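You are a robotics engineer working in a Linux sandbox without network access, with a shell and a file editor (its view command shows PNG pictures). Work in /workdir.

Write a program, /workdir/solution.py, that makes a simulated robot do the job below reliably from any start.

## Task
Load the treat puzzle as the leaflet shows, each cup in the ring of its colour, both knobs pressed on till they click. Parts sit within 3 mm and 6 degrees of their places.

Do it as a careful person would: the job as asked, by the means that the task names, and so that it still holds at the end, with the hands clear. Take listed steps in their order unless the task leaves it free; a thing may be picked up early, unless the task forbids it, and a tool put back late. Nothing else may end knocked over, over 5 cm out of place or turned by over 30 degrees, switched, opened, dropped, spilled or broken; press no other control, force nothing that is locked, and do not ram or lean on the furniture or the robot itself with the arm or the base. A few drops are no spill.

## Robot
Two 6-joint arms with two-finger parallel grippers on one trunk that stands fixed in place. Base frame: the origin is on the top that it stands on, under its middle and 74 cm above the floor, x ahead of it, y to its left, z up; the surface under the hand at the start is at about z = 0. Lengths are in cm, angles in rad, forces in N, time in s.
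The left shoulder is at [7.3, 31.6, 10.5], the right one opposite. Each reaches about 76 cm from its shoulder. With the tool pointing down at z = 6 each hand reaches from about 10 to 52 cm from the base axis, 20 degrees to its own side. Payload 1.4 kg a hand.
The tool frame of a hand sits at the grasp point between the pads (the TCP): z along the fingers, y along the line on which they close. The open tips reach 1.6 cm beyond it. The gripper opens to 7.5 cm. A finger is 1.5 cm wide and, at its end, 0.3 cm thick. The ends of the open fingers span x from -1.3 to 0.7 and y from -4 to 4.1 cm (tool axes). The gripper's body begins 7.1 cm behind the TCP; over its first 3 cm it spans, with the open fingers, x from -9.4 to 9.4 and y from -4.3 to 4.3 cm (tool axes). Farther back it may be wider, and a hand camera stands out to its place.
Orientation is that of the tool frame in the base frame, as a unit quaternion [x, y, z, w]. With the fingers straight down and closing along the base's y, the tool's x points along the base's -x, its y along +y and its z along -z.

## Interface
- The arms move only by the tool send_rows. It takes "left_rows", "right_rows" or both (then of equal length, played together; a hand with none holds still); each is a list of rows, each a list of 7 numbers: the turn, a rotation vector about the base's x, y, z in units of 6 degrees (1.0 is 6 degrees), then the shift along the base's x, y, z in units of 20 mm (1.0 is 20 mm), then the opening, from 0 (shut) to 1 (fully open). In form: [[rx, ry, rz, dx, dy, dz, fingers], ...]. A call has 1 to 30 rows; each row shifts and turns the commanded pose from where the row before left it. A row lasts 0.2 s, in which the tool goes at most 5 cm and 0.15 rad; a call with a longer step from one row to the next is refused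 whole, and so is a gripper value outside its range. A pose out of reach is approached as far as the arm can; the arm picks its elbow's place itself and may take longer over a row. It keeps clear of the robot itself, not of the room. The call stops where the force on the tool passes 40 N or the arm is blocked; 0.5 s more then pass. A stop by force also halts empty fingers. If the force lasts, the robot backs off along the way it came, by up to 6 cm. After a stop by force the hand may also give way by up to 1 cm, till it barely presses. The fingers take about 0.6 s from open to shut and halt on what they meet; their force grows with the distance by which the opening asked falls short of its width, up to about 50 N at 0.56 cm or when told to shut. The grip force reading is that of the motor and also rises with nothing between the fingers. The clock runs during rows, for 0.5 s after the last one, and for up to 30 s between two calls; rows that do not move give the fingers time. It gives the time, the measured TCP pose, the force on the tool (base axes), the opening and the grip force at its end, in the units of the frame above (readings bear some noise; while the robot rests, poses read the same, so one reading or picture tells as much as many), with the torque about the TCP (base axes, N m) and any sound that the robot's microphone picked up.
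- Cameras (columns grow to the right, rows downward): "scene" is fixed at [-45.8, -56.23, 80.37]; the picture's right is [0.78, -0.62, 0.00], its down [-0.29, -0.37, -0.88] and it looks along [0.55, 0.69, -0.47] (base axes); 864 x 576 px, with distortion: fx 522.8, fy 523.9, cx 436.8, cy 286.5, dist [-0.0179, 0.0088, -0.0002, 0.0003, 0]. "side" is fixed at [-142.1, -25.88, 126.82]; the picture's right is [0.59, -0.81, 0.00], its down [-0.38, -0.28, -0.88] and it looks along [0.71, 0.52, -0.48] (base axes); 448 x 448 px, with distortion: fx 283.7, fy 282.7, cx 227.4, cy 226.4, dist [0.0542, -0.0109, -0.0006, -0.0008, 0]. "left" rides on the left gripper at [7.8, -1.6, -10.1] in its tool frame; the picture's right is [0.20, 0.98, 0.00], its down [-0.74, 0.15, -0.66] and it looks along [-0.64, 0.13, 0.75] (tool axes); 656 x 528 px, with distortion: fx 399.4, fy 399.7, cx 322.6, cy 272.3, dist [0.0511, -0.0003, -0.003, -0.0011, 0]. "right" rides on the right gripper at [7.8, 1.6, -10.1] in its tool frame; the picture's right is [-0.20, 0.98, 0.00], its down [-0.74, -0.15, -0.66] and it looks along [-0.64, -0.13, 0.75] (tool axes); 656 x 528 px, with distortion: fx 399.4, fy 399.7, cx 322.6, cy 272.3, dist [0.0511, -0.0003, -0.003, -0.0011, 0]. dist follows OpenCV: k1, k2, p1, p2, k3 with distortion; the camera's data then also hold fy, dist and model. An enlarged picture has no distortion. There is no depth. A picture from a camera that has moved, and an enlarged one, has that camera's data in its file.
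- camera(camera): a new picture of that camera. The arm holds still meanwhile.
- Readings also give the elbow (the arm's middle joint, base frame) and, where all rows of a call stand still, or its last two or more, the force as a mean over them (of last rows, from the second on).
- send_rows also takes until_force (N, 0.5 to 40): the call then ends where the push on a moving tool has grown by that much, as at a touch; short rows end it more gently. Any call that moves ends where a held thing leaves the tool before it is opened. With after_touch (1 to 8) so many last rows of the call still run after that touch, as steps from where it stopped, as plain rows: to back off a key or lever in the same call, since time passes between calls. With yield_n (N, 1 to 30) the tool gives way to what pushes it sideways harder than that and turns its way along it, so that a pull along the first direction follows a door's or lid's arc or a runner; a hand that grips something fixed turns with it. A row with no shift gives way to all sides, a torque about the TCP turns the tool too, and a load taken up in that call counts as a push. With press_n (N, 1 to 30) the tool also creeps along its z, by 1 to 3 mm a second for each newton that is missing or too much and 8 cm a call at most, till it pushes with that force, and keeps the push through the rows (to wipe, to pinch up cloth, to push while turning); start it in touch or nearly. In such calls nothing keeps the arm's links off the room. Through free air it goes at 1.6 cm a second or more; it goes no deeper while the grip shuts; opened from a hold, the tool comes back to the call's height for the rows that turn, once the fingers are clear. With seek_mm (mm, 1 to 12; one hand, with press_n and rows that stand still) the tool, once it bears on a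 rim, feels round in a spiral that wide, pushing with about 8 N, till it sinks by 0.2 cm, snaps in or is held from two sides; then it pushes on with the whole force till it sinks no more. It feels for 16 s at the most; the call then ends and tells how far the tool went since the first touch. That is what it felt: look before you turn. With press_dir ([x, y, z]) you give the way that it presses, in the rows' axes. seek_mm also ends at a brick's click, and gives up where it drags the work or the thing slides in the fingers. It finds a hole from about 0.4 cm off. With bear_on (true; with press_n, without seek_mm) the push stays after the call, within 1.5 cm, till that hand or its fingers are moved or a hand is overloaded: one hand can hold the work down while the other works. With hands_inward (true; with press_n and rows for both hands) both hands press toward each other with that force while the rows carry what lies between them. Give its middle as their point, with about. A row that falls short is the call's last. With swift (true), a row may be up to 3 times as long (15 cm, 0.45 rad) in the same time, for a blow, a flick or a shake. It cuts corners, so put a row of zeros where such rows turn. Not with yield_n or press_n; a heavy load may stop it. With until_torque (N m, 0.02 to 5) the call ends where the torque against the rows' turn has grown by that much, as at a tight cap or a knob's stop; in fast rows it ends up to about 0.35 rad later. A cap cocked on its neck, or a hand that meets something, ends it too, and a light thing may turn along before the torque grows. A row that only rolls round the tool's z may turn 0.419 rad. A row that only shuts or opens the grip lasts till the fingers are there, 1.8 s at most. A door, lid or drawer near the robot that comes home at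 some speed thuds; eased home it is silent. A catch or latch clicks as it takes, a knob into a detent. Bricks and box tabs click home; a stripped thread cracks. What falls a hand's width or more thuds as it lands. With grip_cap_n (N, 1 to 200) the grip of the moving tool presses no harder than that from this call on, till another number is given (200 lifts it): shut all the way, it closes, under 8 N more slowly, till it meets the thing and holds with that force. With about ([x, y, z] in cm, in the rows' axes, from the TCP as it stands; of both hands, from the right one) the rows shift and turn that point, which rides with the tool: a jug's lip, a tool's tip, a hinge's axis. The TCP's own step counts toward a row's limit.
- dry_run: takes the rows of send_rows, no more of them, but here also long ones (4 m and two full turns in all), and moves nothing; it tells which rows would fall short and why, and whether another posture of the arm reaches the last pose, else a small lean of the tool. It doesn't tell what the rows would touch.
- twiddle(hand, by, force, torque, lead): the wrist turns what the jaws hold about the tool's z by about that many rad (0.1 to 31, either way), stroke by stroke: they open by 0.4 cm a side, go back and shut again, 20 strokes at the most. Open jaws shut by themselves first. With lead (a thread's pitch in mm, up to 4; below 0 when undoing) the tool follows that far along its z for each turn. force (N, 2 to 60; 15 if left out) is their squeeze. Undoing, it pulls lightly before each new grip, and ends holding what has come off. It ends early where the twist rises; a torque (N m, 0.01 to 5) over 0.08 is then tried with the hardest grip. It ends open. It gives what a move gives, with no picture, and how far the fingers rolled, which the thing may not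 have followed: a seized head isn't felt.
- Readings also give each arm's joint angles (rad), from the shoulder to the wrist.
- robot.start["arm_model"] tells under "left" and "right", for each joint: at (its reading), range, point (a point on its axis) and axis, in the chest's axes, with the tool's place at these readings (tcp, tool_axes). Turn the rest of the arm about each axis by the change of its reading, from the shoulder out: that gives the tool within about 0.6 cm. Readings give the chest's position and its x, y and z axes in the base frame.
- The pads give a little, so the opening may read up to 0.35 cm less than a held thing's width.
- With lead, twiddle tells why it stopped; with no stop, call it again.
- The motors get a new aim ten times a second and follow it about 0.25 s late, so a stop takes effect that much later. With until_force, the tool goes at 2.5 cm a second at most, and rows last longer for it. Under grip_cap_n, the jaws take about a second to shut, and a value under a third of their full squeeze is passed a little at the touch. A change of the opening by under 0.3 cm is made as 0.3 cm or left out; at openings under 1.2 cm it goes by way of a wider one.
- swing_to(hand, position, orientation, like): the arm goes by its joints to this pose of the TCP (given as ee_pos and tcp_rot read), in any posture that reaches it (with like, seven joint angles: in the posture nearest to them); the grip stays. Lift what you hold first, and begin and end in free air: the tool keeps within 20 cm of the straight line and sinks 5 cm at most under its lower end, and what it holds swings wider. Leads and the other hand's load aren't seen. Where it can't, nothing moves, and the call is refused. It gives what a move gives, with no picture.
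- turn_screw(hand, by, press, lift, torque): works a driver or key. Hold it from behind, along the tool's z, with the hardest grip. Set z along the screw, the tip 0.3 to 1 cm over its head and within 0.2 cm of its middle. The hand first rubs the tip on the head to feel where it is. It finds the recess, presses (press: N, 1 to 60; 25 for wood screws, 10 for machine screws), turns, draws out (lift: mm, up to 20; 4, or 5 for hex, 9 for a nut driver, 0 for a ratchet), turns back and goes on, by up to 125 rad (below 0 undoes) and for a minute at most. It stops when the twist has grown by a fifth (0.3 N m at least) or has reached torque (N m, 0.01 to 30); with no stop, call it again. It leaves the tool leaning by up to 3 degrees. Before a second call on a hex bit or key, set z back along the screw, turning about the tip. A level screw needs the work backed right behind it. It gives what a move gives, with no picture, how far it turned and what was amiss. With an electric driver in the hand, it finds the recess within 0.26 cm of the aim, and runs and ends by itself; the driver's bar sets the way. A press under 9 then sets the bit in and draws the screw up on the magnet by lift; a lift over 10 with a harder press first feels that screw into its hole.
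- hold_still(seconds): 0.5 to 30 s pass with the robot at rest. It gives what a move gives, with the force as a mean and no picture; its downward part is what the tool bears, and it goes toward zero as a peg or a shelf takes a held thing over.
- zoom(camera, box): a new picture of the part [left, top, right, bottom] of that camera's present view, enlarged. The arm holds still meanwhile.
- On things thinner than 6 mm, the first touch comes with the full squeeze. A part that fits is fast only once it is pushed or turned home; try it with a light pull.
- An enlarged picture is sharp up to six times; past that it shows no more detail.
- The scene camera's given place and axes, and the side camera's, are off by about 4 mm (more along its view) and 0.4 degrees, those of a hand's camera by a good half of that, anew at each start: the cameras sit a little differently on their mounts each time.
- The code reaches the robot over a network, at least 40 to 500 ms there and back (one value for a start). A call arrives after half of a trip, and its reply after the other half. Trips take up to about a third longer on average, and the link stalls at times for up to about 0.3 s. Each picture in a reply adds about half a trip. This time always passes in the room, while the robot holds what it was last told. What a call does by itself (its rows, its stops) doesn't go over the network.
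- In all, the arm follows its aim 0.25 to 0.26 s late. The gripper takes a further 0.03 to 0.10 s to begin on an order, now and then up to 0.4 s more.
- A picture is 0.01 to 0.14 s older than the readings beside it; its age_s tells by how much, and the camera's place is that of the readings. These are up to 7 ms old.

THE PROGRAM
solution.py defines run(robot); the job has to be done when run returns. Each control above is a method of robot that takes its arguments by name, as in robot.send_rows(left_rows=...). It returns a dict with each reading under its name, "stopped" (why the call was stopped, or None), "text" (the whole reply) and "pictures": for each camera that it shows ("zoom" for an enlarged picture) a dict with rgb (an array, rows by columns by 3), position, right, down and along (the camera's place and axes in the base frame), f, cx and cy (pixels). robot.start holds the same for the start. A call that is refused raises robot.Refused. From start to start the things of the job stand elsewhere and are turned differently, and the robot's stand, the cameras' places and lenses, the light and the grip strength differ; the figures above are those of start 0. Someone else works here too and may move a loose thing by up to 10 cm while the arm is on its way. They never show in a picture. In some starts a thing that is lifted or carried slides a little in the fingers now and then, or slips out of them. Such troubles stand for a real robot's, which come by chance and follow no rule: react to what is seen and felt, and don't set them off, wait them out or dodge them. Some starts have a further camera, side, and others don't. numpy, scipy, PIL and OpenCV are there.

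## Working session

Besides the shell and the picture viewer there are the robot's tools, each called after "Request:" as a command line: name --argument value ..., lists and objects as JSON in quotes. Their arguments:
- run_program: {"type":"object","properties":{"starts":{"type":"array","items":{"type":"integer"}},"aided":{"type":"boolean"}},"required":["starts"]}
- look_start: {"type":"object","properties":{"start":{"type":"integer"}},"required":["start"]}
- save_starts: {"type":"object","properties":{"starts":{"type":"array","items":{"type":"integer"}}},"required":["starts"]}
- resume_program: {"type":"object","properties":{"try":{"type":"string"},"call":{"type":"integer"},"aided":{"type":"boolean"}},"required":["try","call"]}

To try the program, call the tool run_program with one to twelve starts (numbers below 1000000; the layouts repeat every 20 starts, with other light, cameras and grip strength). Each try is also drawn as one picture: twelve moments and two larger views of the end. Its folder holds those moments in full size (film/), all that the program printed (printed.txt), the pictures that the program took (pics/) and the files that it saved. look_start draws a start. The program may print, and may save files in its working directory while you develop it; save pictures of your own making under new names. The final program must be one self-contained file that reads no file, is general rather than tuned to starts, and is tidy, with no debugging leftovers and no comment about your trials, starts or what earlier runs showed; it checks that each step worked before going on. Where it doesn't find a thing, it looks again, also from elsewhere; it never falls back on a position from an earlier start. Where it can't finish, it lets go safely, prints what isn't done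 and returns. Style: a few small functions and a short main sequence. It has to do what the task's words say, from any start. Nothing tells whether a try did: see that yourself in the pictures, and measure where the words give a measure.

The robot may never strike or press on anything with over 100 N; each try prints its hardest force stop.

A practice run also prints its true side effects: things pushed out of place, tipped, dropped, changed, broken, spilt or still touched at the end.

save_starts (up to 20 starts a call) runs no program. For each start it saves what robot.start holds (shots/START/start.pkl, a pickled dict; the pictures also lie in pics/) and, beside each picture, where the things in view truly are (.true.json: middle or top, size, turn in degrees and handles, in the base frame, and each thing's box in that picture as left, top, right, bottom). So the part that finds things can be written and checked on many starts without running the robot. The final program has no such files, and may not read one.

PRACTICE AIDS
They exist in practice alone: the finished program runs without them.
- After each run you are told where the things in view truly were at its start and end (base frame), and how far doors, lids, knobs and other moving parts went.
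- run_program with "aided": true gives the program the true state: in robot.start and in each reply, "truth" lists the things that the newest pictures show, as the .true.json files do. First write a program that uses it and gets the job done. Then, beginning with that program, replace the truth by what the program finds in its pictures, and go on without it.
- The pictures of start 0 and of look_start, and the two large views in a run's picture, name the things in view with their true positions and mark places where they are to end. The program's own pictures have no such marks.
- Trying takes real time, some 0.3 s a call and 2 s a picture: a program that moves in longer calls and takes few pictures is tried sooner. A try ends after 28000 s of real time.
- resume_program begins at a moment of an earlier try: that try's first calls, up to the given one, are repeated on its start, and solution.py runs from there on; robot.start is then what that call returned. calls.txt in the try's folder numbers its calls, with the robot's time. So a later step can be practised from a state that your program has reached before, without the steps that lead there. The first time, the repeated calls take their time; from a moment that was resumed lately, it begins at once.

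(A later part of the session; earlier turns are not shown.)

```bash
cd /workdir && grep -vE 'seen|LOOK|DRY|lower|sight|base \[' runs/013_start9/log.txt | cut -c1-130 | awk 'NR<48' ; grep -E 'RESULT|SETBACK|NOTE|PLAN' runs/013_start9/log.txt | cut -c1-200; grep -c LOOK runs/013_start9/log.txt
```

```text
#34 61s PLAN liver treat left 0.2 tilt 0 [21.2 31.3  2.7] 15 [25.8 10.8  3.8] -118
#39 72s    pick [-0.2 -0.2 -0.8] 71 0.99
#41 75s    pick [-0.1 -1.6  0.2] 67 0.93
#44 79s    shut [-0.7 -0.3 -1. ] 2.4
#47 85s    held [ 1.6  0.4 -2.1] [-0. -0. -0.] 32 1.0 
#50 91s    held [ 1.2  0.5 -1.7] [-0.  0.  0.] 24 0.73 
#50 91s    miss [-1.1 -0.   2.8]
#56 97s    held [ 1.3  0.5 -1.8] [-0.  0.  0.] 21 0.64 
#56 97s    miss [-1.   0.4  0.2]
#62 103s    held [ 1.3  0.5 -1.8] [-0.  0.  0.] 23 0.7 
#62 103s    miss [ 0.5 -1.6 -0.6]
#64 104s    held [ 1.5  0.4 -2. ] [-0.  0. -0.] 24 0.75 
#64 104s    miss [ 0.1 -0.4 -0.1]
#68 108s    held [ 0.8  0.2 -1.3] [-0.  0. -0.] 24 0.75 
#68 108s    seated? [-0.8 -0.2  0.8] [ 0.4  0.3 -0. ]
#71 112s    seated? [ 0.3 -0.9 -0.9] [-0.2  0.1  0. ]
#71 112s RESULT liver treat True 55 0.76
#73 112s PLAN liver treat left 0.2 tilt -8 [39.8 36.5  2.9] 15 [21.   9.4  3.8] -27
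#78 123s    pick [ 0.1 -2.6 -1.1] 72 1.0
#81 127s    pick [-0.1 -0.7  0.4] 66 0.92
#82 129s    shut [-1.2  0.4 -0.1] 2.48
#85 134s    held [ 0.8  0.4 -4.1] [-0.1  0.1 -0. ] 32 0.78 
#88 140s    held [ 1.3  0.1 -4.6] [-0. -0.  0.] 35 0.85 
#88 140s    miss [-0.8  1.5  2.5]
#90 141s    held [ 1.4  0.1 -4.8] [-0.  0.  0.] 42 1.0 
#90 141s    miss [ 0.3 -0.  -0.6]
#94 145s    held [ 2.8  0.6 -5.8] [-0.   0.1 -0. ] 36 0.88 
#94 145s    seated? [ 1.2  0.4 -1.7] [-0.4  0.1  0. ]
#97 149s    seated? [-0.4  0.3 -1.1] [ 0.1  0.5 -0. ]
#97 149s RESULT liver treat True 58 0.81
#99 149s PLAN liver treat left -0.1 tilt 0 [20.9 44.1  2.8] 45 [16.9  9.   3.8] -12
#104 159s    pick [ 1.  -0.6 -0.5] 71 0.99
#106 162s    pick [ 0.3 -0.2 -0.3] 72 1.0
#108 165s    shut [-0.4 -0.3 -1. ] 2.43
#111 171s    held [ 1.5  0.3 -1.9] [-0. -0.  0.] 29 0.83 
#114 178s    held [ 1.2 -0.1 -1.9] [-0.  0. -0.] 19 0.54 
#114 178s    miss [-0.7 -0.2  2.2]
#120 183s    held [ 1.1  0.  -1.5] [-0. -0. -0.] 24 0.69 
#120 183s    miss [ 0.8 -1.7 -1.3]
#122 185s    held [ 1.2  0.  -1.5] [ 0. -0. -0.] 24 0.69 
#122 185s    miss [-0.2  0.6 -0.4]
#126 189s    held [-0.1  0.3 -0.1] [ 0.  0. -0.] 19 0.54 
#126 189s    seated? [-1.3  0.1  1.3] [ 0.1  0.  -0. ]
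#129 192s    seated? [-1.1 -0.1 -0.5] [ 0.6  0.1 -0. ]
#129 192s RESULT liver treat True 50 0.69
#131 192s PLAN mint treat left -0.0 tilt 0 [32.6 31.8  3. ] 0 [25.4 16.1  3.7] -102
#136 203s    pick [ 0.7 -0.6 -0.1] 70 0.97
#34 61s PLAN liver treat left 0.2 tilt 0 [21.2 31.3  2.7] 15 [25.8 10.8  3.8] -118
#71 112s RESULT liver treat True 55 0.76
#73 112s PLAN liver treat left 0.2 tilt -8 [39.8 36.5  2.9] 15 [21.   9.4  3.8] -27
#97 149s RESULT liver treat True 58 0.81
#99 149s PLAN liver treat left -0.1 tilt 0 [20.9 44.1  2.8] 45 [16.9  9.   3.8] -12
#129 192s RESULT liver treat True 50 0.69
#131 192s PLAN mint treat left -0.0 tilt 0 [32.6 31.8  3. ] 0 [25.4 16.1  3.7] -102
#159 234s RESULT mint treat True 64 0.89
#162 234s PLAN mint treat left -0.1 tilt 0 [20.3 38.4  2.5] 45 [16.4 15.7  3.8] -57
#198 290s NOTE send_rows stopped in row 2 (left hand): the force on the tool passed its limit at 42 N (the readings are from after the stop); the commanded pose is now the measured one ['stops so far:
#198 290s SETBACK stopped in row 2 (left hand): the force on the tool passed its limit at 42 N (the readings are from after the stop); the commanded pose is now the measured one
#199 291s NOTE swing_to None ['stops so far: 1, the hardest at 42 N']
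#200 292s NOTE send_rows None ['stops so far: 1, the hardest at 42 N']
#202 292s PLAN mint treat left -0.1 tilt 0 [31.9 40.5  2.7] 15 [16.3 15.8  3.8] -57
#203 296s NOTE send_rows None ['stops so far: 1, the hardest at 42 N']
#205 301s NOTE send_rows None ['stops so far: 1, the hardest at 42 N']
#206 303s NOTE send_rows None ['stops so far: 1, the hardest at 42 N']
#208 305s NOTE send_rows None ['stops so far: 1, the hardest at 42 N']
#210 306s NOTE send_rows None ['stops so far: 1, the hardest at 42 N']
#211 308s NOTE send_rows None ['stops so far: 1, the hardest at 42 N']
#212 310s NOTE send_rows None ['stops so far: 1, the hardest at 42 N']
#213 311s NOTE send_rows None ['stops so far: 1, the hardest at 42 N']
#214 315s NOTE send_rows None ['stops so far: 1, the hardest at 42 N']
#216 320s NOTE send_rows None ['stops so far: 1, the hardest at 42 N']
#217 322s NOTE send_rows None ['stops so far: 1, the hardest at 42 N']
#219 324s NOTE send_rows None ['stops so far: 1, the hardest at 42 N']
#220 325s NOTE send_rows None ['stops so far: 1, the hardest at 42 N']
#221 326s NOTE send_rows None ['stops so far: 1, the hardest at 42 N']
#222 328s NOTE send_rows None ['stops so far: 1, the hardest at 42 N']
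#223 329s NOTE send_rows None ['stops so far: 1, the hardest at 42 N']
#225 331s NOTE send_rows None ['stops so far: 1, the hardest at 42 N']
#226 332s NOTE send_rows None ['stops so far: 1, the hardest at 42 N']
#227 333s NOTE send_rows None ['stops so far: 1, the hardest at 42 N']
#228 335s NOTE send_rows None ['stops so far: 1, the hardest at 42 N']
#229 337s NOTE send_rows None ['stops so far: 1, the hardest at 42 N']
#231 339s NOTE send_rows None ['stops so far: 1, the hardest at 42 N']
#232 340s NOTE send_rows None ['stops so far: 1, the hardest at 42 N']
#233 341s NOTE send_rows None ['stops so far: 1, the hardest at 42 N']
#234 343s NOTE send_rows None ['stops so far: 1, the hardest at 42 N']
#235 344s NOTE send_rows None ['stops so far: 1, the hardest at 42 N']
#237 346s NOTE send_rows None ['stops so far: 1, the hardest at 42 N']
#238 347s NOTE send_rows None ['stops so far: 1, the hardest at 42 N']
#240 350s NOTE send_rows None ['stops so far: 1, the hardest at 42 N']
#241 351s NOTE send_rows None ['stops so far: 1, the hardest at 42 N']
#243 352s NOTE send_rows None ['stops so far: 1, the hardest at 42 N']
#244 354s NOTE send_rows None ['stops so far: 1, the hardest at 42 N']
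#245 355s NOTE send_rows None ['stops so far: 1, the hardest at 42 N']
#246 356s NOTE send_rows None ['stops so far: 1, the hardest at 42 N']
#248 358s NOTE send_rows None ['stops so far: 1, the hardest at 42 N']
#250 360s NOTE send_rows None ['stops so far: 1, the hardest at 42 N']
#250 360s SETBACK the mint treat does not line up
#251 361s NOTE swing_to None ['stops so far: 1, the hardest at 42 N']
#252 362s NOTE send_rows None ['stops so far: 1, the hardest at 42 N']
#254 362s PLAN mint treat left -0.1 tilt 0 [15.9 15.9  4.3] -60 [16.2 15.8  3.8] -57
#255 364s NOTE send_rows None ['stops so far: 1, the hardest at 42 N']
#256 364s SETBACK the mint treat needs another grip
#257 366s NOTE swing_to None ['stops so far: 1, the hardest at 42 N']
#258 367s NOTE send_rows None ['stops so far: 1, the hardest at 42 N']
#260 367s PLAN mint treat left -0.1 tilt 0 [16.1 15.9  4.1] -60 [16.3 15.8  3.8] -57
#261 368s NOTE send_rows None ['stops so far: 1, the hardest at 42 N']
#262 368s SETBACK the mint treat is no longer there
#263 370s NOTE swing_to None ['stops so far: 1, the hardest at 42 N']
#264 371s NOTE send_rows None ['stops so far: 1, the hardest at 42 N']
#266 371s PLAN mint treat left 12.8 tilt -16 [18.6 11.   3.9] 0 [26.4  3.4  3.9] -132
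#267 375s NOTE send_rows None ['stops so far: 1, the hardest at 42 N']
#269 380s NOTE send_rows None ['stops so far: 1, the hardest at 42 N']
#271 382s NOTE send_rows None ['stops so far: 1, the hardest at 42 N']
#272 382s SETBACK the mint treat has moved
#273 383s NOTE swing_to None ['stops so far: 1, the hardest at 42 N']
#274 384s NOTE send_rows None ['stops so far: 1, the hardest at 42 N']
#276 384s PLAN mint treat left 13.7 tilt -16 [18.8 11.   3.9] 0 [26.4  3.   3.9] -132
#277 386s NOTE send_rows None ['stops so far: 1, the hardest at 42 N']
#279 391s NOTE send_rows None ['stops so far: 1, the hardest at 42 N']
#280 392s NOTE send_rows None ['stops so far: 1, the hardest at 42 N']
#281 393s NOTE send_rows None ['stops so far: 1, the hardest at 42 N']
#283 396s NOTE send_rows None ['stops so far: 1, the hardest at 42 N']
#284 396s SETBACK the mint treat has moved
#285 397s NOTE swing_to None ['stops so far: 1, the hardest at 42 N']
#286 398s NOTE send_rows None ['stops so far: 1, the hardest at 42 N']
#288 398s PLAN mint treat left 13.7 tilt -16 [18.9 10.9  3.8] 0 [26.5  3.1  3.9] -132
#289 400s NOTE send_rows None ['stops so far: 1, the hardest at 42 N']
#291 405s NOTE send_rows None ['stops so far: 1, the hardest at 42 N']
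#292 406s NOTE send_rows None ['stops so far: 1, the hardest at 42 N']
#294 408s NOTE send_rows None ['stops so far: 1, the hardest at 42 N']
#296 410s NOTE send_rows None ['stops so far: 1, the hardest at 42 N']
#297 412s NOTE send_rows None ['stops so far: 1, the hardest at 42 N']
#298 414s NOTE send_rows None ['stops so far: 1, the hardest at 42 N']
#299 419s NOTE send_rows None ['stops so far: 1, the hardest at 42 N']
#301 426s NOTE send_rows None ['stops so far: 1, the hardest at 42 N']
#302 426s SETBACK the base has moved
#303 427s NOTE swing_to None ['stops so far: 1, the hardest at 42 N']
#304 428s NOTE send_rows None ['stops so far: 1, the hardest at 42 N']
#306 428s PLAN mint treat left 0.6 tilt -8 [37.4 44.1  2.4] 30 [26.   3.2  3.8] -132
#307 434s NOTE send_rows None ['stops so far: 1, the hardest at 42 N']
#309 440s NOTE send_rows None ['stops so far: 1, the hardest at 42 N']
#311 442s NOTE send_rows None ['stops so far: 1, the hardest at 42 N']
#313 443s NOTE send_rows None ['stops so far: 1, the hardest at 42 N']
#314 445s NOTE send_rows None ['stops so far: 1, the hardest at 42 N']
#315 447s NOTE send_rows None ['stops so far: 1, the hardest at 42 N']
#316 452s NOTE send_rows None ['stops so far: 1, the hardest at 42 N']
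#318 458s NOTE send_rows None ['stops so far: 1, the hardest at 42 N']
#319 459s NOTE send_rows None ['stops so far: 1, the hardest at 42 N']
#320 460s NOTE send_rows None ['stops so far: 1, the hardest at 42 N']
#322 462s NOTE send_rows None ['stops so far: 1, the hardest at 42 N']
#323 464s NOTE send_rows None ['stops so far: 1, the hardest at 42 N']
#324 465s NOTE send_rows None ['stops so far: 1, the hardest at 42 N']
#325 466s NOTE send_rows None ['stops so far: 1, the hardest at 42 N']
#326 468s NOTE send_rows None ['stops so far: 1, the hardest at 42 N']
#328 469s NOTE send_rows None ['stops so far: 1, the hardest at 42 N']
#329 470s NOTE send_rows None ['stops so far: 1, the hardest at 42 N']
#330 472s NOTE send_rows None ['stops so far: 1, the hardest at 42 N']
#331 473s NOTE send_rows None ['stops so far: 1, the hardest at 42 N']
#332 474s NOTE send_rows None ['stops so far: 1, the hardest at 42 N']
#334 476s NOTE send_rows None ['stops so far: 1, the hardest at 42 N']
#335 477s NOTE send_rows None ['stops so far: 1, the hardest at 42 N']
#336 478s NOTE send_rows None ['stops so far: 1, the hardest at 42 N']
#337 480s NOTE send_rows None ['stops so far: 1, the hardest at 42 N']
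#338 481s NOTE send_rows None ['stops so far: 1, the hardest at 42 N']
#340 483s NOTE send_rows None ['stops so far: 1, the hardest at 42 N']
#341 484s NOTE send_rows None ['stops so far: 1, the hardest at 42 N']
#342 485s NOTE send_rows None ['stops so far: 1, the hardest at 42 N']
#343 486s NOTE send_rows None ['stops so far: 1, the hardest at 42 N']
#344 487s NOTE send_rows None ['stops so far: 1, the hardest at 42 N']
#346 488s NOTE send_rows None ['stops so far: 1, the hardest at 42 N']
#347 490s NOTE send_rows None ['stops so far: 1, the hardest at 42 N']
#348 491s NOTE send_rows None ['stops so far: 1, the hardest at 42 N']
#349 492s NOTE send_rows None ['stops so far: 1, the hardest at 42 N']
#351 494s NOTE send_rows None ['stops so far: 1, the hardest at 42 N']
#352 498s NOTE send_rows None ['stops so far: 1, the hardest at 42 N']
#353 499s NOTE send_rows None ['stops so far: 1, the hardest at 42 N']
#355 502s NOTE send_rows None ['stops so far: 1, the hardest at 42 N']
#356 503s NOTE send_rows None ['stops so far: 1, the hardest at 42 N']
#357 504s NOTE send_rows None ['stops so far: 1, the hardest at 42 N']
#359 507s NOTE send_rows None ['stops so far: 1, the hardest at 42 N']
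#360 508s NOTE send_rows None ['stops so far: 1, the hardest at 42 N']
#361 509s NOTE send_rows None ['stops so far: 1, the hardest at 42 N']
#362 511s NOTE send_rows None ['stops so far: 1, the hardest at 42 N']
#363 512s NOTE send_rows None ['stops so far: 1, the hardest at 42 N']
#365 514s NOTE send_rows None ['stops so far: 1, the hardest at 42 N']
#366 516s NOTE send_rows None ['stops so far: 1, the hardest at 42 N']
#367 517s NOTE send_rows None ['stops so far: 1, the hardest at 42 N']
#368 519s NOTE send_rows None ['stops so far: 1, the hardest at 42 N']
#369 520s NOTE send_rows None ['stops so far: 1, the hardest at 42 N']
#370 520s SETBACK the base has moved
#371 521s NOTE swing_to None ['stops so far: 1, the hardest at 42 N']
#372 522s NOTE send_rows None ['stops so far: 1, the hardest at 42 N']
#373 529s NOTE send_rows None ['stops so far: 1, the hardest at 42 N']
#375 529s PLAN mint treat right 0.0 tilt -8 [25.8  2.8  4. ] 60 [16.5  2.3  3.8] 63
#376 534s NOTE send_rows None ['stops so far: 1, the hardest at 42 N']
#377 534s SETBACK the mint treat is no longer there
#378 535s NOTE swing_to None ['stops so far: 1, the hardest at 42 N']
#379 536s NOTE send_rows None ['stops so far: 1, the hardest at 42 N']
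#380 541s NOTE send_rows None ['stops so far: 1, the hardest at 42 N']
#382 545s NOTE send_rows None ['stops so far: 1, the hardest at 42 N']
#385 545s PLAN mint treat left 0.4 tilt -8 [18.2 -3.   1.7] -90 [16.7  2.6  3.8] 18
#386 548s NOTE send_rows None ['stops so far: 1, the hardest at 42 N']
#388 554s NOTE send_rows None ['stops so far: 1, the hardest at 42 N']
#389 556s NOTE send_rows None ['stops so far: 1, the hardest at 42 N']
#391 558s NOTE send_rows None ['stops so far: 1, the hardest at 42 N']
#393 560s NOTE send_rows None ['stops so far: 1, the hardest at 42 N']
#394 561s NOTE send_rows None ['stops so far: 1, the hardest at 42 N']
#395 563s NOTE send_rows None ['stops so far: 1, the hardest at 42 N']
#396 564s NOTE send_rows None ['stops so far: 1, the hardest at 42 N']
#397 568s NOTE send_rows None ['stops so far: 1, the hardest at 42 N']
#399 574s NOTE send_rows None ['stops so far: 1, the hardest at 42 N']
#400 575s NOTE send_rows None ['stops so far: 1, the hardest at 42 N']
#402 577s NOTE send_rows None ['stops so far: 1, the hardest at 42 N']
#403 578s NOTE send_rows None ['stops so far: 1, the hardest at 42 N']
#404 579s NOTE send_rows None ['stops so far: 1, the hardest at 42 N']
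#405 580s NOTE send_rows None ['stops so far: 1, the hardest at 42 N']
#406 582s NOTE send_rows None ['stops so far: 1, the hardest at 42 N']
#408 583s NOTE send_rows None ['stops so far: 1, the hardest at 42 N']
#409 584s NOTE send_rows None ['stops so far: 1, the hardest at 42 N']
#410 585s NOTE send_rows None ['stops so far: 1, the hardest at 42 N']
#411 586s NOTE send_rows None ['stops so far: 1, the hardest at 42 N']
#412 587s NOTE send_rows None ['stops so far: 1, the hardest at 42 N']
#414 589s NOTE send_rows None ['stops so far: 1, the hardest at 42 N']
< truncated lines 226-269 >
...at 42 N']
#473 662s RESULT bone True 75 0.65
#475 662s PLAN red cup right 2.2 tilt -24 [ 31.4 -26.8   3.7] 0 [25.6 16.9  4.4] 62
#476 666s NOTE send_rows None ['stops so far: 1, the hardest at 42 N']
#478 671s NOTE send_rows None ['stops so far: 1, the hardest at 42 N']
#480 674s NOTE send_rows None ['stops so far: 1, the hardest at 42 N']
#482 676s NOTE send_rows None ['stops so far: 1, the hardest at 42 N']
#483 678s NOTE send_rows None ['stops so far: 1, the hardest at 42 N']
#484 679s NOTE send_rows None ['stops so far: 1, the hardest at 42 N']
#485 684s NOTE send_rows None ['stops so far: 1, the hardest at 42 N']
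#487 689s NOTE send_rows None ['stops so far: 1, the hardest at 42 N']
#488 690s NOTE send_rows None ['stops so far: 1, the hardest at 42 N']
#490 692s NOTE send_rows None ['stops so far: 1, the hardest at 42 N']
#491 693s NOTE send_rows None ['stops so far: 1, the hardest at 42 N']
#492 694s NOTE send_rows None ['stops so far: 1, the hardest at 42 N']
#493 695s NOTE send_rows None ['stops so far: 1, the hardest at 42 N']
#494 696s NOTE send_rows None ['stops so far: 1, the hardest at 42 N']
#496 698s NOTE send_rows None ['stops so far: 1, the hardest at 42 N']
#497 699s NOTE send_rows None ['stops so far: 1, the hardest at 42 N']
#498 700s NOTE send_rows None ['stops so far: 1, the hardest at 42 N']
#499 702s NOTE send_rows None ['stops so far: 1, the hardest at 42 N']
#501 703s NOTE send_rows None ['stops so far: 1, the hardest at 42 N']
#502 706s NOTE send_rows None ['stops so far: 1, the hardest at 42 N']
#503 706s RESULT red cup False 29 0.4
#504 712s NOTE send_rows None ['stops so far: 1, the hardest at 42 N']
#509 712s PLAN yellow cup left 0.3 tilt -8 [  3.2 -12.2   2.8] -105 [16.5 17.1  4.4] -87
#510 718s NOTE send_rows None ['stops so far: 1, the hardest at 42 N']
#512 722s NOTE send_rows None ['stops so far: 1, the hardest at 42 N']
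#513 724s NOTE send_rows None ['stops so far: 1, the hardest at 42 N']
#515 727s NOTE send_rows None ['stops so far: 1, the hardest at 42 N']
#517 728s NOTE send_rows None ['stops so far: 1, the hardest at 42 N']
#518 731s NOTE send_rows None ['stops so far: 1, the hardest at 42 N']
#519 732s NOTE send_rows None ['stops so far: 1, the hardest at 42 N']
#520 736s NOTE send_rows None ['stops so far: 1, the hardest at 42 N']
#522 741s NOTE send_rows None ['stops so far: 1, the hardest at 42 N']
#523 743s NOTE send_rows None ['stops so far: 1, the hardest at 42 N']
#524 744s NOTE send_rows None ['stops so far: 1, the hardest at 42 N']
#526 746s NOTE send_rows None ['stops so far: 1, the hardest at 42 N']
#527 746s NOTE send_rows None ['stops so far: 1, the hardest at 42 N']
#529 748s NOTE send_rows None ['stops so far: 1, the hardest at 42 N']
#530 749s NOTE send_rows None ['stops so far: 1, the hardest at 42 N']
#531 750s NOTE send_rows None ['stops so far: 1, the hardest at 42 N']
#532 750s SETBACK the yellow cup has slipped
#533 751s NOTE swing_to None ['stops so far: 1, the hardest at 42 N']
#534 752s NOTE send_rows None ['stops so far: 1, the hardest at 42 N']
#536 755s NOTE send_rows None ['stops so far: 1, the hardest at 42 N']
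#538 760s NOTE send_rows None ['stops so far: 1, the hardest at 42 N']
#540 765s NOTE send_rows None ['stops so far: 1, the hardest at 42 N']
#542 771s NOTE send_rows None ['stops so far: 1, the hardest at 42 N']
#544 776s NOTE send_rows None ['stops so far: 1, the hardest at 42 N']
#547 776s PLAN yellow cup left -0.2 tilt 0 [15.9 16.2  5.2] -60 [15.8 15.8  4.3] -57
#548 780s NOTE send_rows None ['stops so far: 1, the hardest at 42 N']
#549 780s SETBACK the yellow cup is no longer there
#550 782s NOTE swing_to None ['stops so far: 1, the hardest at 42 N']
#551 783s NOTE send_rows None ['stops so far: 1, the hardest at 42 N']
#553 784s NOTE send_rows None ['stops so far: 1, the hardest at 42 N']
#556 787s NOTE send_rows None ['stops so far: 1, the hardest at 42 N']
#558 791s NOTE send_rows None ['stops so far: 1, the hardest at 42 N']
#560 796s NOTE send_rows None ['stops so far: 1, the hardest at 42 N']
#562 802s NOTE send_rows None ['stops so far: 1, the hardest at 42 N']
#564 802s PLAN yellow cup left -0.1 tilt 0 [16.4 16.3  4.6] -75 [16.4 16.8  4.3] -58
#565 806s NOTE send_rows None ['stops so far: 1, the hardest at 42 N']
#566 806s SETBACK the yellow cup is no longer there
#567 808s NOTE swing_to None ['stops so far: 1, the hardest at 42 N']
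#568 809s NOTE send_rows None ['stops so far: 1, the hardest at 42 N']
#570 810s NOTE send_rows None ['stops so far: 1, the hardest at 42 N']
#575 810s PLAN yellow cup left -0.1 tilt -8 [15.5 16.3  5.6] -61 [16.1 16.   4.4] -87
#576 813s NOTE send_rows None ['stops so far: 1, the hardest at 42 N']
#577 813s SETBACK the yellow cup is no longer there
#578 815s NOTE swing_to None ['stops so far: 1, the hardest at 42 N']
#579 816s NOTE send_rows None ['stops so far: 1, the hardest at 42 N']
#580 820s NOTE send_rows None ['stops so far: 1, the hardest at 42 N']
#582 820s PLAN blue cup right 0.0 tilt -8 [ 29.1 -11.2   3.4] 45 [26.   2.8  4.4] 93
#583 823s NOTE send_rows None ['stops so far: 1, the hardest at 42 N']
#585 828s NOTE send_rows None ['stops so far: 1, the hardest at 42 N']
#586 829s NOTE send_rows None ['stops so far: 1, the hardest at 42 N']
#588 832s NOTE send_rows None ['stops so far: 1, the hardest at 42 N']
#590 833s NOTE send_rows None ['stops so far: 1, the hardest at 42 N']
#591 835s NOTE send_rows None ['stops so far: 1, the hardest at 42 N']
#592 837s NOTE send_rows None ['stops so far: 1, the hardest at 42 N']
#593 838s NOTE send_rows None ['stops so far: 1, the hardest at 42 N']
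#594 841s NOTE send_rows None ['stops so far: 1, the hardest at 42 N']
#596 846s NOTE send_rows None ['stops so far: 1, the hardest at 42 N']
#597 847s NOTE send_rows None ['stops so far: 1, the hardest at 42 N']
#599 849s NOTE send_rows None ['stops so far: 1, the hardest at 42 N']
#600 850s NOTE send_rows None ['stops so far: 1, the hardest at 42 N']
#601 851s NOTE send_rows None ['stops so far: 1, the hardest at 42 N']
#603 853s NOTE send_rows None ['stops so far: 1, the hardest at 42 N']
#604 854s NOTE send_rows None ['stops so far: 1, the hardest at 42 N']
#605 855s NOTE send_rows None ['stops so far: 1, the hardest at 42 N']
#607 858s NOTE send_rows None ['stops so far: 1, the hardest at 42 N']
#608 859s NOTE send_rows None ['stops so far: 1, the hardest at 42 N']
#609 861s NOTE send_rows None ['stops so far: 1, the hardest at 42 N']
#610 862s NOTE send_rows None ['stops so far: 1, the hardest at 42 N']
#612 864s NOTE send_rows None ['stops so far: 1, the hardest at 42 N']
#613 866s NOTE send_rows None ['stops so far: 1, the hardest at 42 N']
#614 867s NOTE send_rows None ['stops so far: 1, the hardest at 42 N']
#615 869s NOTE send_rows None ['stops so far: 1, the hardest at 42 N']
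#616 870s NOTE send_rows None ['stops so far: 1, the hardest at 42 N']
#618 871s NOTE send_rows None ['stops so far: 1, the hardest at 42 N']
#619 872s NOTE send_rows None ['stops so far: 1, the hardest at 42 N']
#621 874s NOTE send_rows None ['stops so far: 1, the hardest at 42 N']
#622 875s NOTE send_rows None ['stops so far: 1, the hardest at 42 N']
#623 876s NOTE send_rows None ['stops so far: 1, the hardest at 42 N']
#625 878s NOTE send_rows None ['stops so far: 1, the hardest at 42 N']
#626 881s NOTE send_rows None ['stops so far: 1, the hardest at 42 N']
#627 881s RESULT blue cup False 31 0.43
#629 881s PLAN purple cup right -0.1 tilt -8 [ 21.3 -15.2   3.5] 45 [16.9  3.5  4.4] 63
#630 884s NOTE send_rows None ['stops so far: 1, the hardest at 42 N']
#631 884s SETBACK the purple cup is no longer there
#632 886s NOTE swing_to None ['stops so far: 1, the hardest at 42 N']
#633 887s NOTE send_rows None ['stops so far: 1, the hardest at 42 N']
#635 887s PLAN purple cup right -0.1 tilt -8 [ 26.2 -18.2   3. ] 30 [16.9  3.5  4.4] 63
#636 889s NOTE send_rows None ['stops so far: 1, the hardest at 42 N']
#638 893s NOTE send_rows None ['stops so far: 1, the hardest at 42 N']
#639 894s NOTE send_rows None ['stops so far: 1, the hardest at 42 N']
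#640 896s NOTE send_rows None ['stops so far: 1, the hardest at 42 N']
#641 897s NOTE send_rows None ['stops so far: 1, the hardest at 42 N']
#643 901s NOTE send_rows None ['stops so far: 1, the hardest at 42 N']
#645 902s NOTE send_rows None ['stops so far: 1, the hardest at 42 N']
#646 905s NOTE send_rows None ['stops so far: 1, the hardest at 42 N']
#647 906s NOTE send_rows None ['stops so far: 1, the hardest at 42 N']
#648 909s NOTE send_rows None ['stops so far: 1, the hardest at 42 N']
#650 914s NOTE send_rows None ['stops so far: 1, the hardest at 42 N']
#652 916s NOTE send_rows None ['stops so far: 1, the hardest at 42 N']
#653 917s NOTE send_rows None ['stops so far: 1, the hardest at 42 N']
#654 918s NOTE send_rows None ['stops so far: 1, the hardest at 42 N']
#656 920s NOTE send_rows None ['stops so far: 1, the hardest at 42 N']
#657 921s NOTE send_rows None ['stops so far: 1, the hardest at 42 N']
#658 922s NOTE send_rows None ['stops so far: 1, the hardest at 42 N']
#659 923s NOTE send_rows None ['stops so far: 1, the hardest at 42 N']
#661 924s NOTE send_rows None ['stops so far: 1, the hardest at 42 N']
#662 928s NOTE send_rows None ['stops so far: 1, the hardest at 42 N']
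#663 928s RESULT purple cup False 33 0.46
#664 933s NOTE send_rows None ['stops so far: 1, the hardest at 42 N']
#666 933s PLAN knob left 0.1 tilt 0 [25.6 25.3  2.6] -15 [30.1 10.9  6.4] -148
#667 936s NOTE send_rows None ['stops so far: 1, the hardest at 42 N']
#669 941s NOTE send_rows None ['stops so far: 1, the hardest at 42 N']
#670 943s NOTE send_rows None ['stops so far: 1, the hardest at 42 N']
#672 946s NOTE send_rows None ['stops so far: 1, the hardest at 42 N']
#673 947s NOTE send_rows None ['stops so far: 1, the hardest at 42 N']
#675 948s NOTE send_rows None ['stops so far: 1, the hardest at 42 N']
#676 950s NOTE send_rows None ['stops so far: 1, the hardest at 42 N']
#677 951s NOTE send_rows None ['stops so far: 1, the hardest at 42 N']
#678 956s NOTE send_rows None ['stops so far: 1, the hardest at 42 N']
#680 960s NOTE send_rows None ['stops so far: 1, the hardest at 42 N']
#681 961s NOTE send_rows None ['stops so far: 1, the hardest at 42 N']
#683 962s NOTE send_rows None ['stops so far: 1, the hardest at 42 N']
#684 963s NOTE send_rows None ['stops so far: 1, the hardest at 42 N']
#685 965s NOTE send_rows None ['stops so far: 1, the hardest at 42 N']
#686 966s NOTE send_rows None ['stops so far: 1, the hardest at 42 N']
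#687 966s NOTE send_rows None ['stops so far: 1, the hardest at 42 N']
#689 968s NOTE send_rows None ['stops so far: 1, the hardest at 42 N']
#690 969s NOTE send_rows None ['stops so far: 1, the hardest at 42 N']
#691 971s NOTE send_rows None ['stops so far: 1, the hardest at 42 N']
#692 972s NOTE send_rows None ['stops so far: 1, the hardest at 42 N']
#693 973s NOTE send_rows None ['stops so far: 1, the hardest at 42 N']
#694 974s NOTE send_rows None ['stops so far: 1, the hardest at 42 N']
#695 975s NOTE send_rows None ['stops so far: 1, the hardest at 42 N']
#696 976s NOTE send_rows None ['stops so far: 1, the hardest at 42 N']
#697 977s NOTE send_rows None ['stops so far: 1, the hardest at 42 N']
#698 978s NOTE send_rows None ['stops so far: 1, the hardest at 42 N']
#699 980s NOTE send_rows None ['stops so far: 1, the hardest at 42 N']
#700 983s NOTE send_rows None ['heard: snap', 'stops so far: 1, the hardest at 42 N']
#701 985s NOTE send_rows None ['stops so far: 1, the hardest at 42 N']
#702 986s NOTE swing_to None ['stops so far: 1, the hardest at 42 N']
#704 987s NOTE send_rows None ['stops so far: 1, the hardest at 42 N']
#705 990s NOTE send_rows None ['stops so far: 1, the hardest at 42 N']
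#706 990s RESULT knob True 61 0.86
#711 990s PLAN knob left 0.1 tilt 0 [19.5 24.4  2.7] 0 [12.4  8.8  6.4] -12
#712 996s NOTE send_rows None ['stops so far: 1, the hardest at 42 N']
#714 1001s NOTE send_rows None ['stops so far: 1, the hardest at 42 N']
#716 1004s NOTE send_rows None ['stops so far: 1, the hardest at 42 N']
#718 1005s NOTE send_rows None ['stops so far: 1, the hardest at 42 N']
#719 1007s NOTE send_rows None ['stops so far: 1, the hardest at 42 N']
#720 1008s NOTE send_rows None ['stops so far: 1, the hardest at 42 N']
#721 1011s NOTE send_rows None ['stops so far: 1, the hardest at 42 N']
#723 1015s NOTE send_rows None ['stops so far: 1, the hardest at 42 N']
#725 1016s NOTE send_rows None ['stops so far: 1, the hardest at 42 N']
#727 1018s NOTE send_rows None ['stops so far: 1, the hardest at 42 N']
#728 1019s NOTE send_rows None ['stops so far: 1, the hardest at 42 N']
#729 1020s NOTE send_rows None ['stops so far: 1, the hardest at 42 N']
#730 1021s NOTE send_rows None ['stops so far: 1, the hardest at 42 N']
#731 1022s NOTE send_rows None ['stops so far: 1, the hardest at 42 N']
#732 1023s NOTE send_rows None ['stops so far: 1, the hardest at 42 N']
#733 1026s NOTE send_rows None ['stops so far: 1, the hardest at 42 N']
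#734 1028s NOTE send_rows None ['stops so far: 1, the hardest at 42 N']
#735 1029s NOTE send_rows stopped in row 4 (left hand): the force on the tool passed its limit at 49 N (the readings are from after the stop); the commanded pose is now the measured one ['heard: snap'
#735 1029s SETBACK stopped in row 4 (left hand): the force on the tool passed its limit at 49 N (the readings are from after the stop); the commanded pose is now the measured one
#736 1030s NOTE swing_to None ['stops so far: 2, the hardest at 49 N']
#737 1031s NOTE send_rows None ['stops so far: 2, the hardest at 49 N']
#739 1034s NOTE send_rows None ['stops so far: 2, the hardest at 49 N']
#742 1034s PLAN knob left 0.8 tilt 0 [12.3  8.9  6.3] -75 [12.3  9.   6.4] -12
#743 1037s NOTE send_rows None ['stops so far: 2, the hardest at 49 N']
#744 1037s SETBACK the knob is no longer there
#745 1039s NOTE swing_to None ['stops so far: 2, the hardest at 49 N']
#746 1040s NOTE send_rows None ['stops so far: 2, the hardest at 49 N']
#748 1041s NOTE send_rows None ['stops so far: 2, the hardest at 49 N']
#751 1041s PLAN knob left 0.6 tilt 0 [12.3  8.9  6.3] -75 [12.3  9.   6.3] -12
#752 1044s NOTE send_rows None ['stops so far: 2, the hardest at 49 N']
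#753 1044s SETBACK the knob is no longer there
#754 1047s NOTE swing_to None ['stops so far: 2, the hardest at 49 N']
#755 1048s NOTE send_rows None ['stops so far: 2, the hardest at 49 N']
#757 1049s NOTE send_rows None ['stops so far: 2, the hardest at 49 N']
#760 1049s PLAN knob left 0.7 tilt 0 [12.3  8.9  6.3] -75 [12.3  9.   6.4] -12
#761 1052s NOTE send_rows None ['stops so far: 2, the hardest at 49 N']
#762 1052s SETBACK the knob is no longer there
#763 1054s NOTE swing_to None ['stops so far: 2, the hardest at 49 N']
#764 1056s NOTE send_rows None ['stops so far: 2, the hardest at 49 N']
#765 1059s NOTE send_rows None ['stops so far: 2, the hardest at 49 N']
19
```

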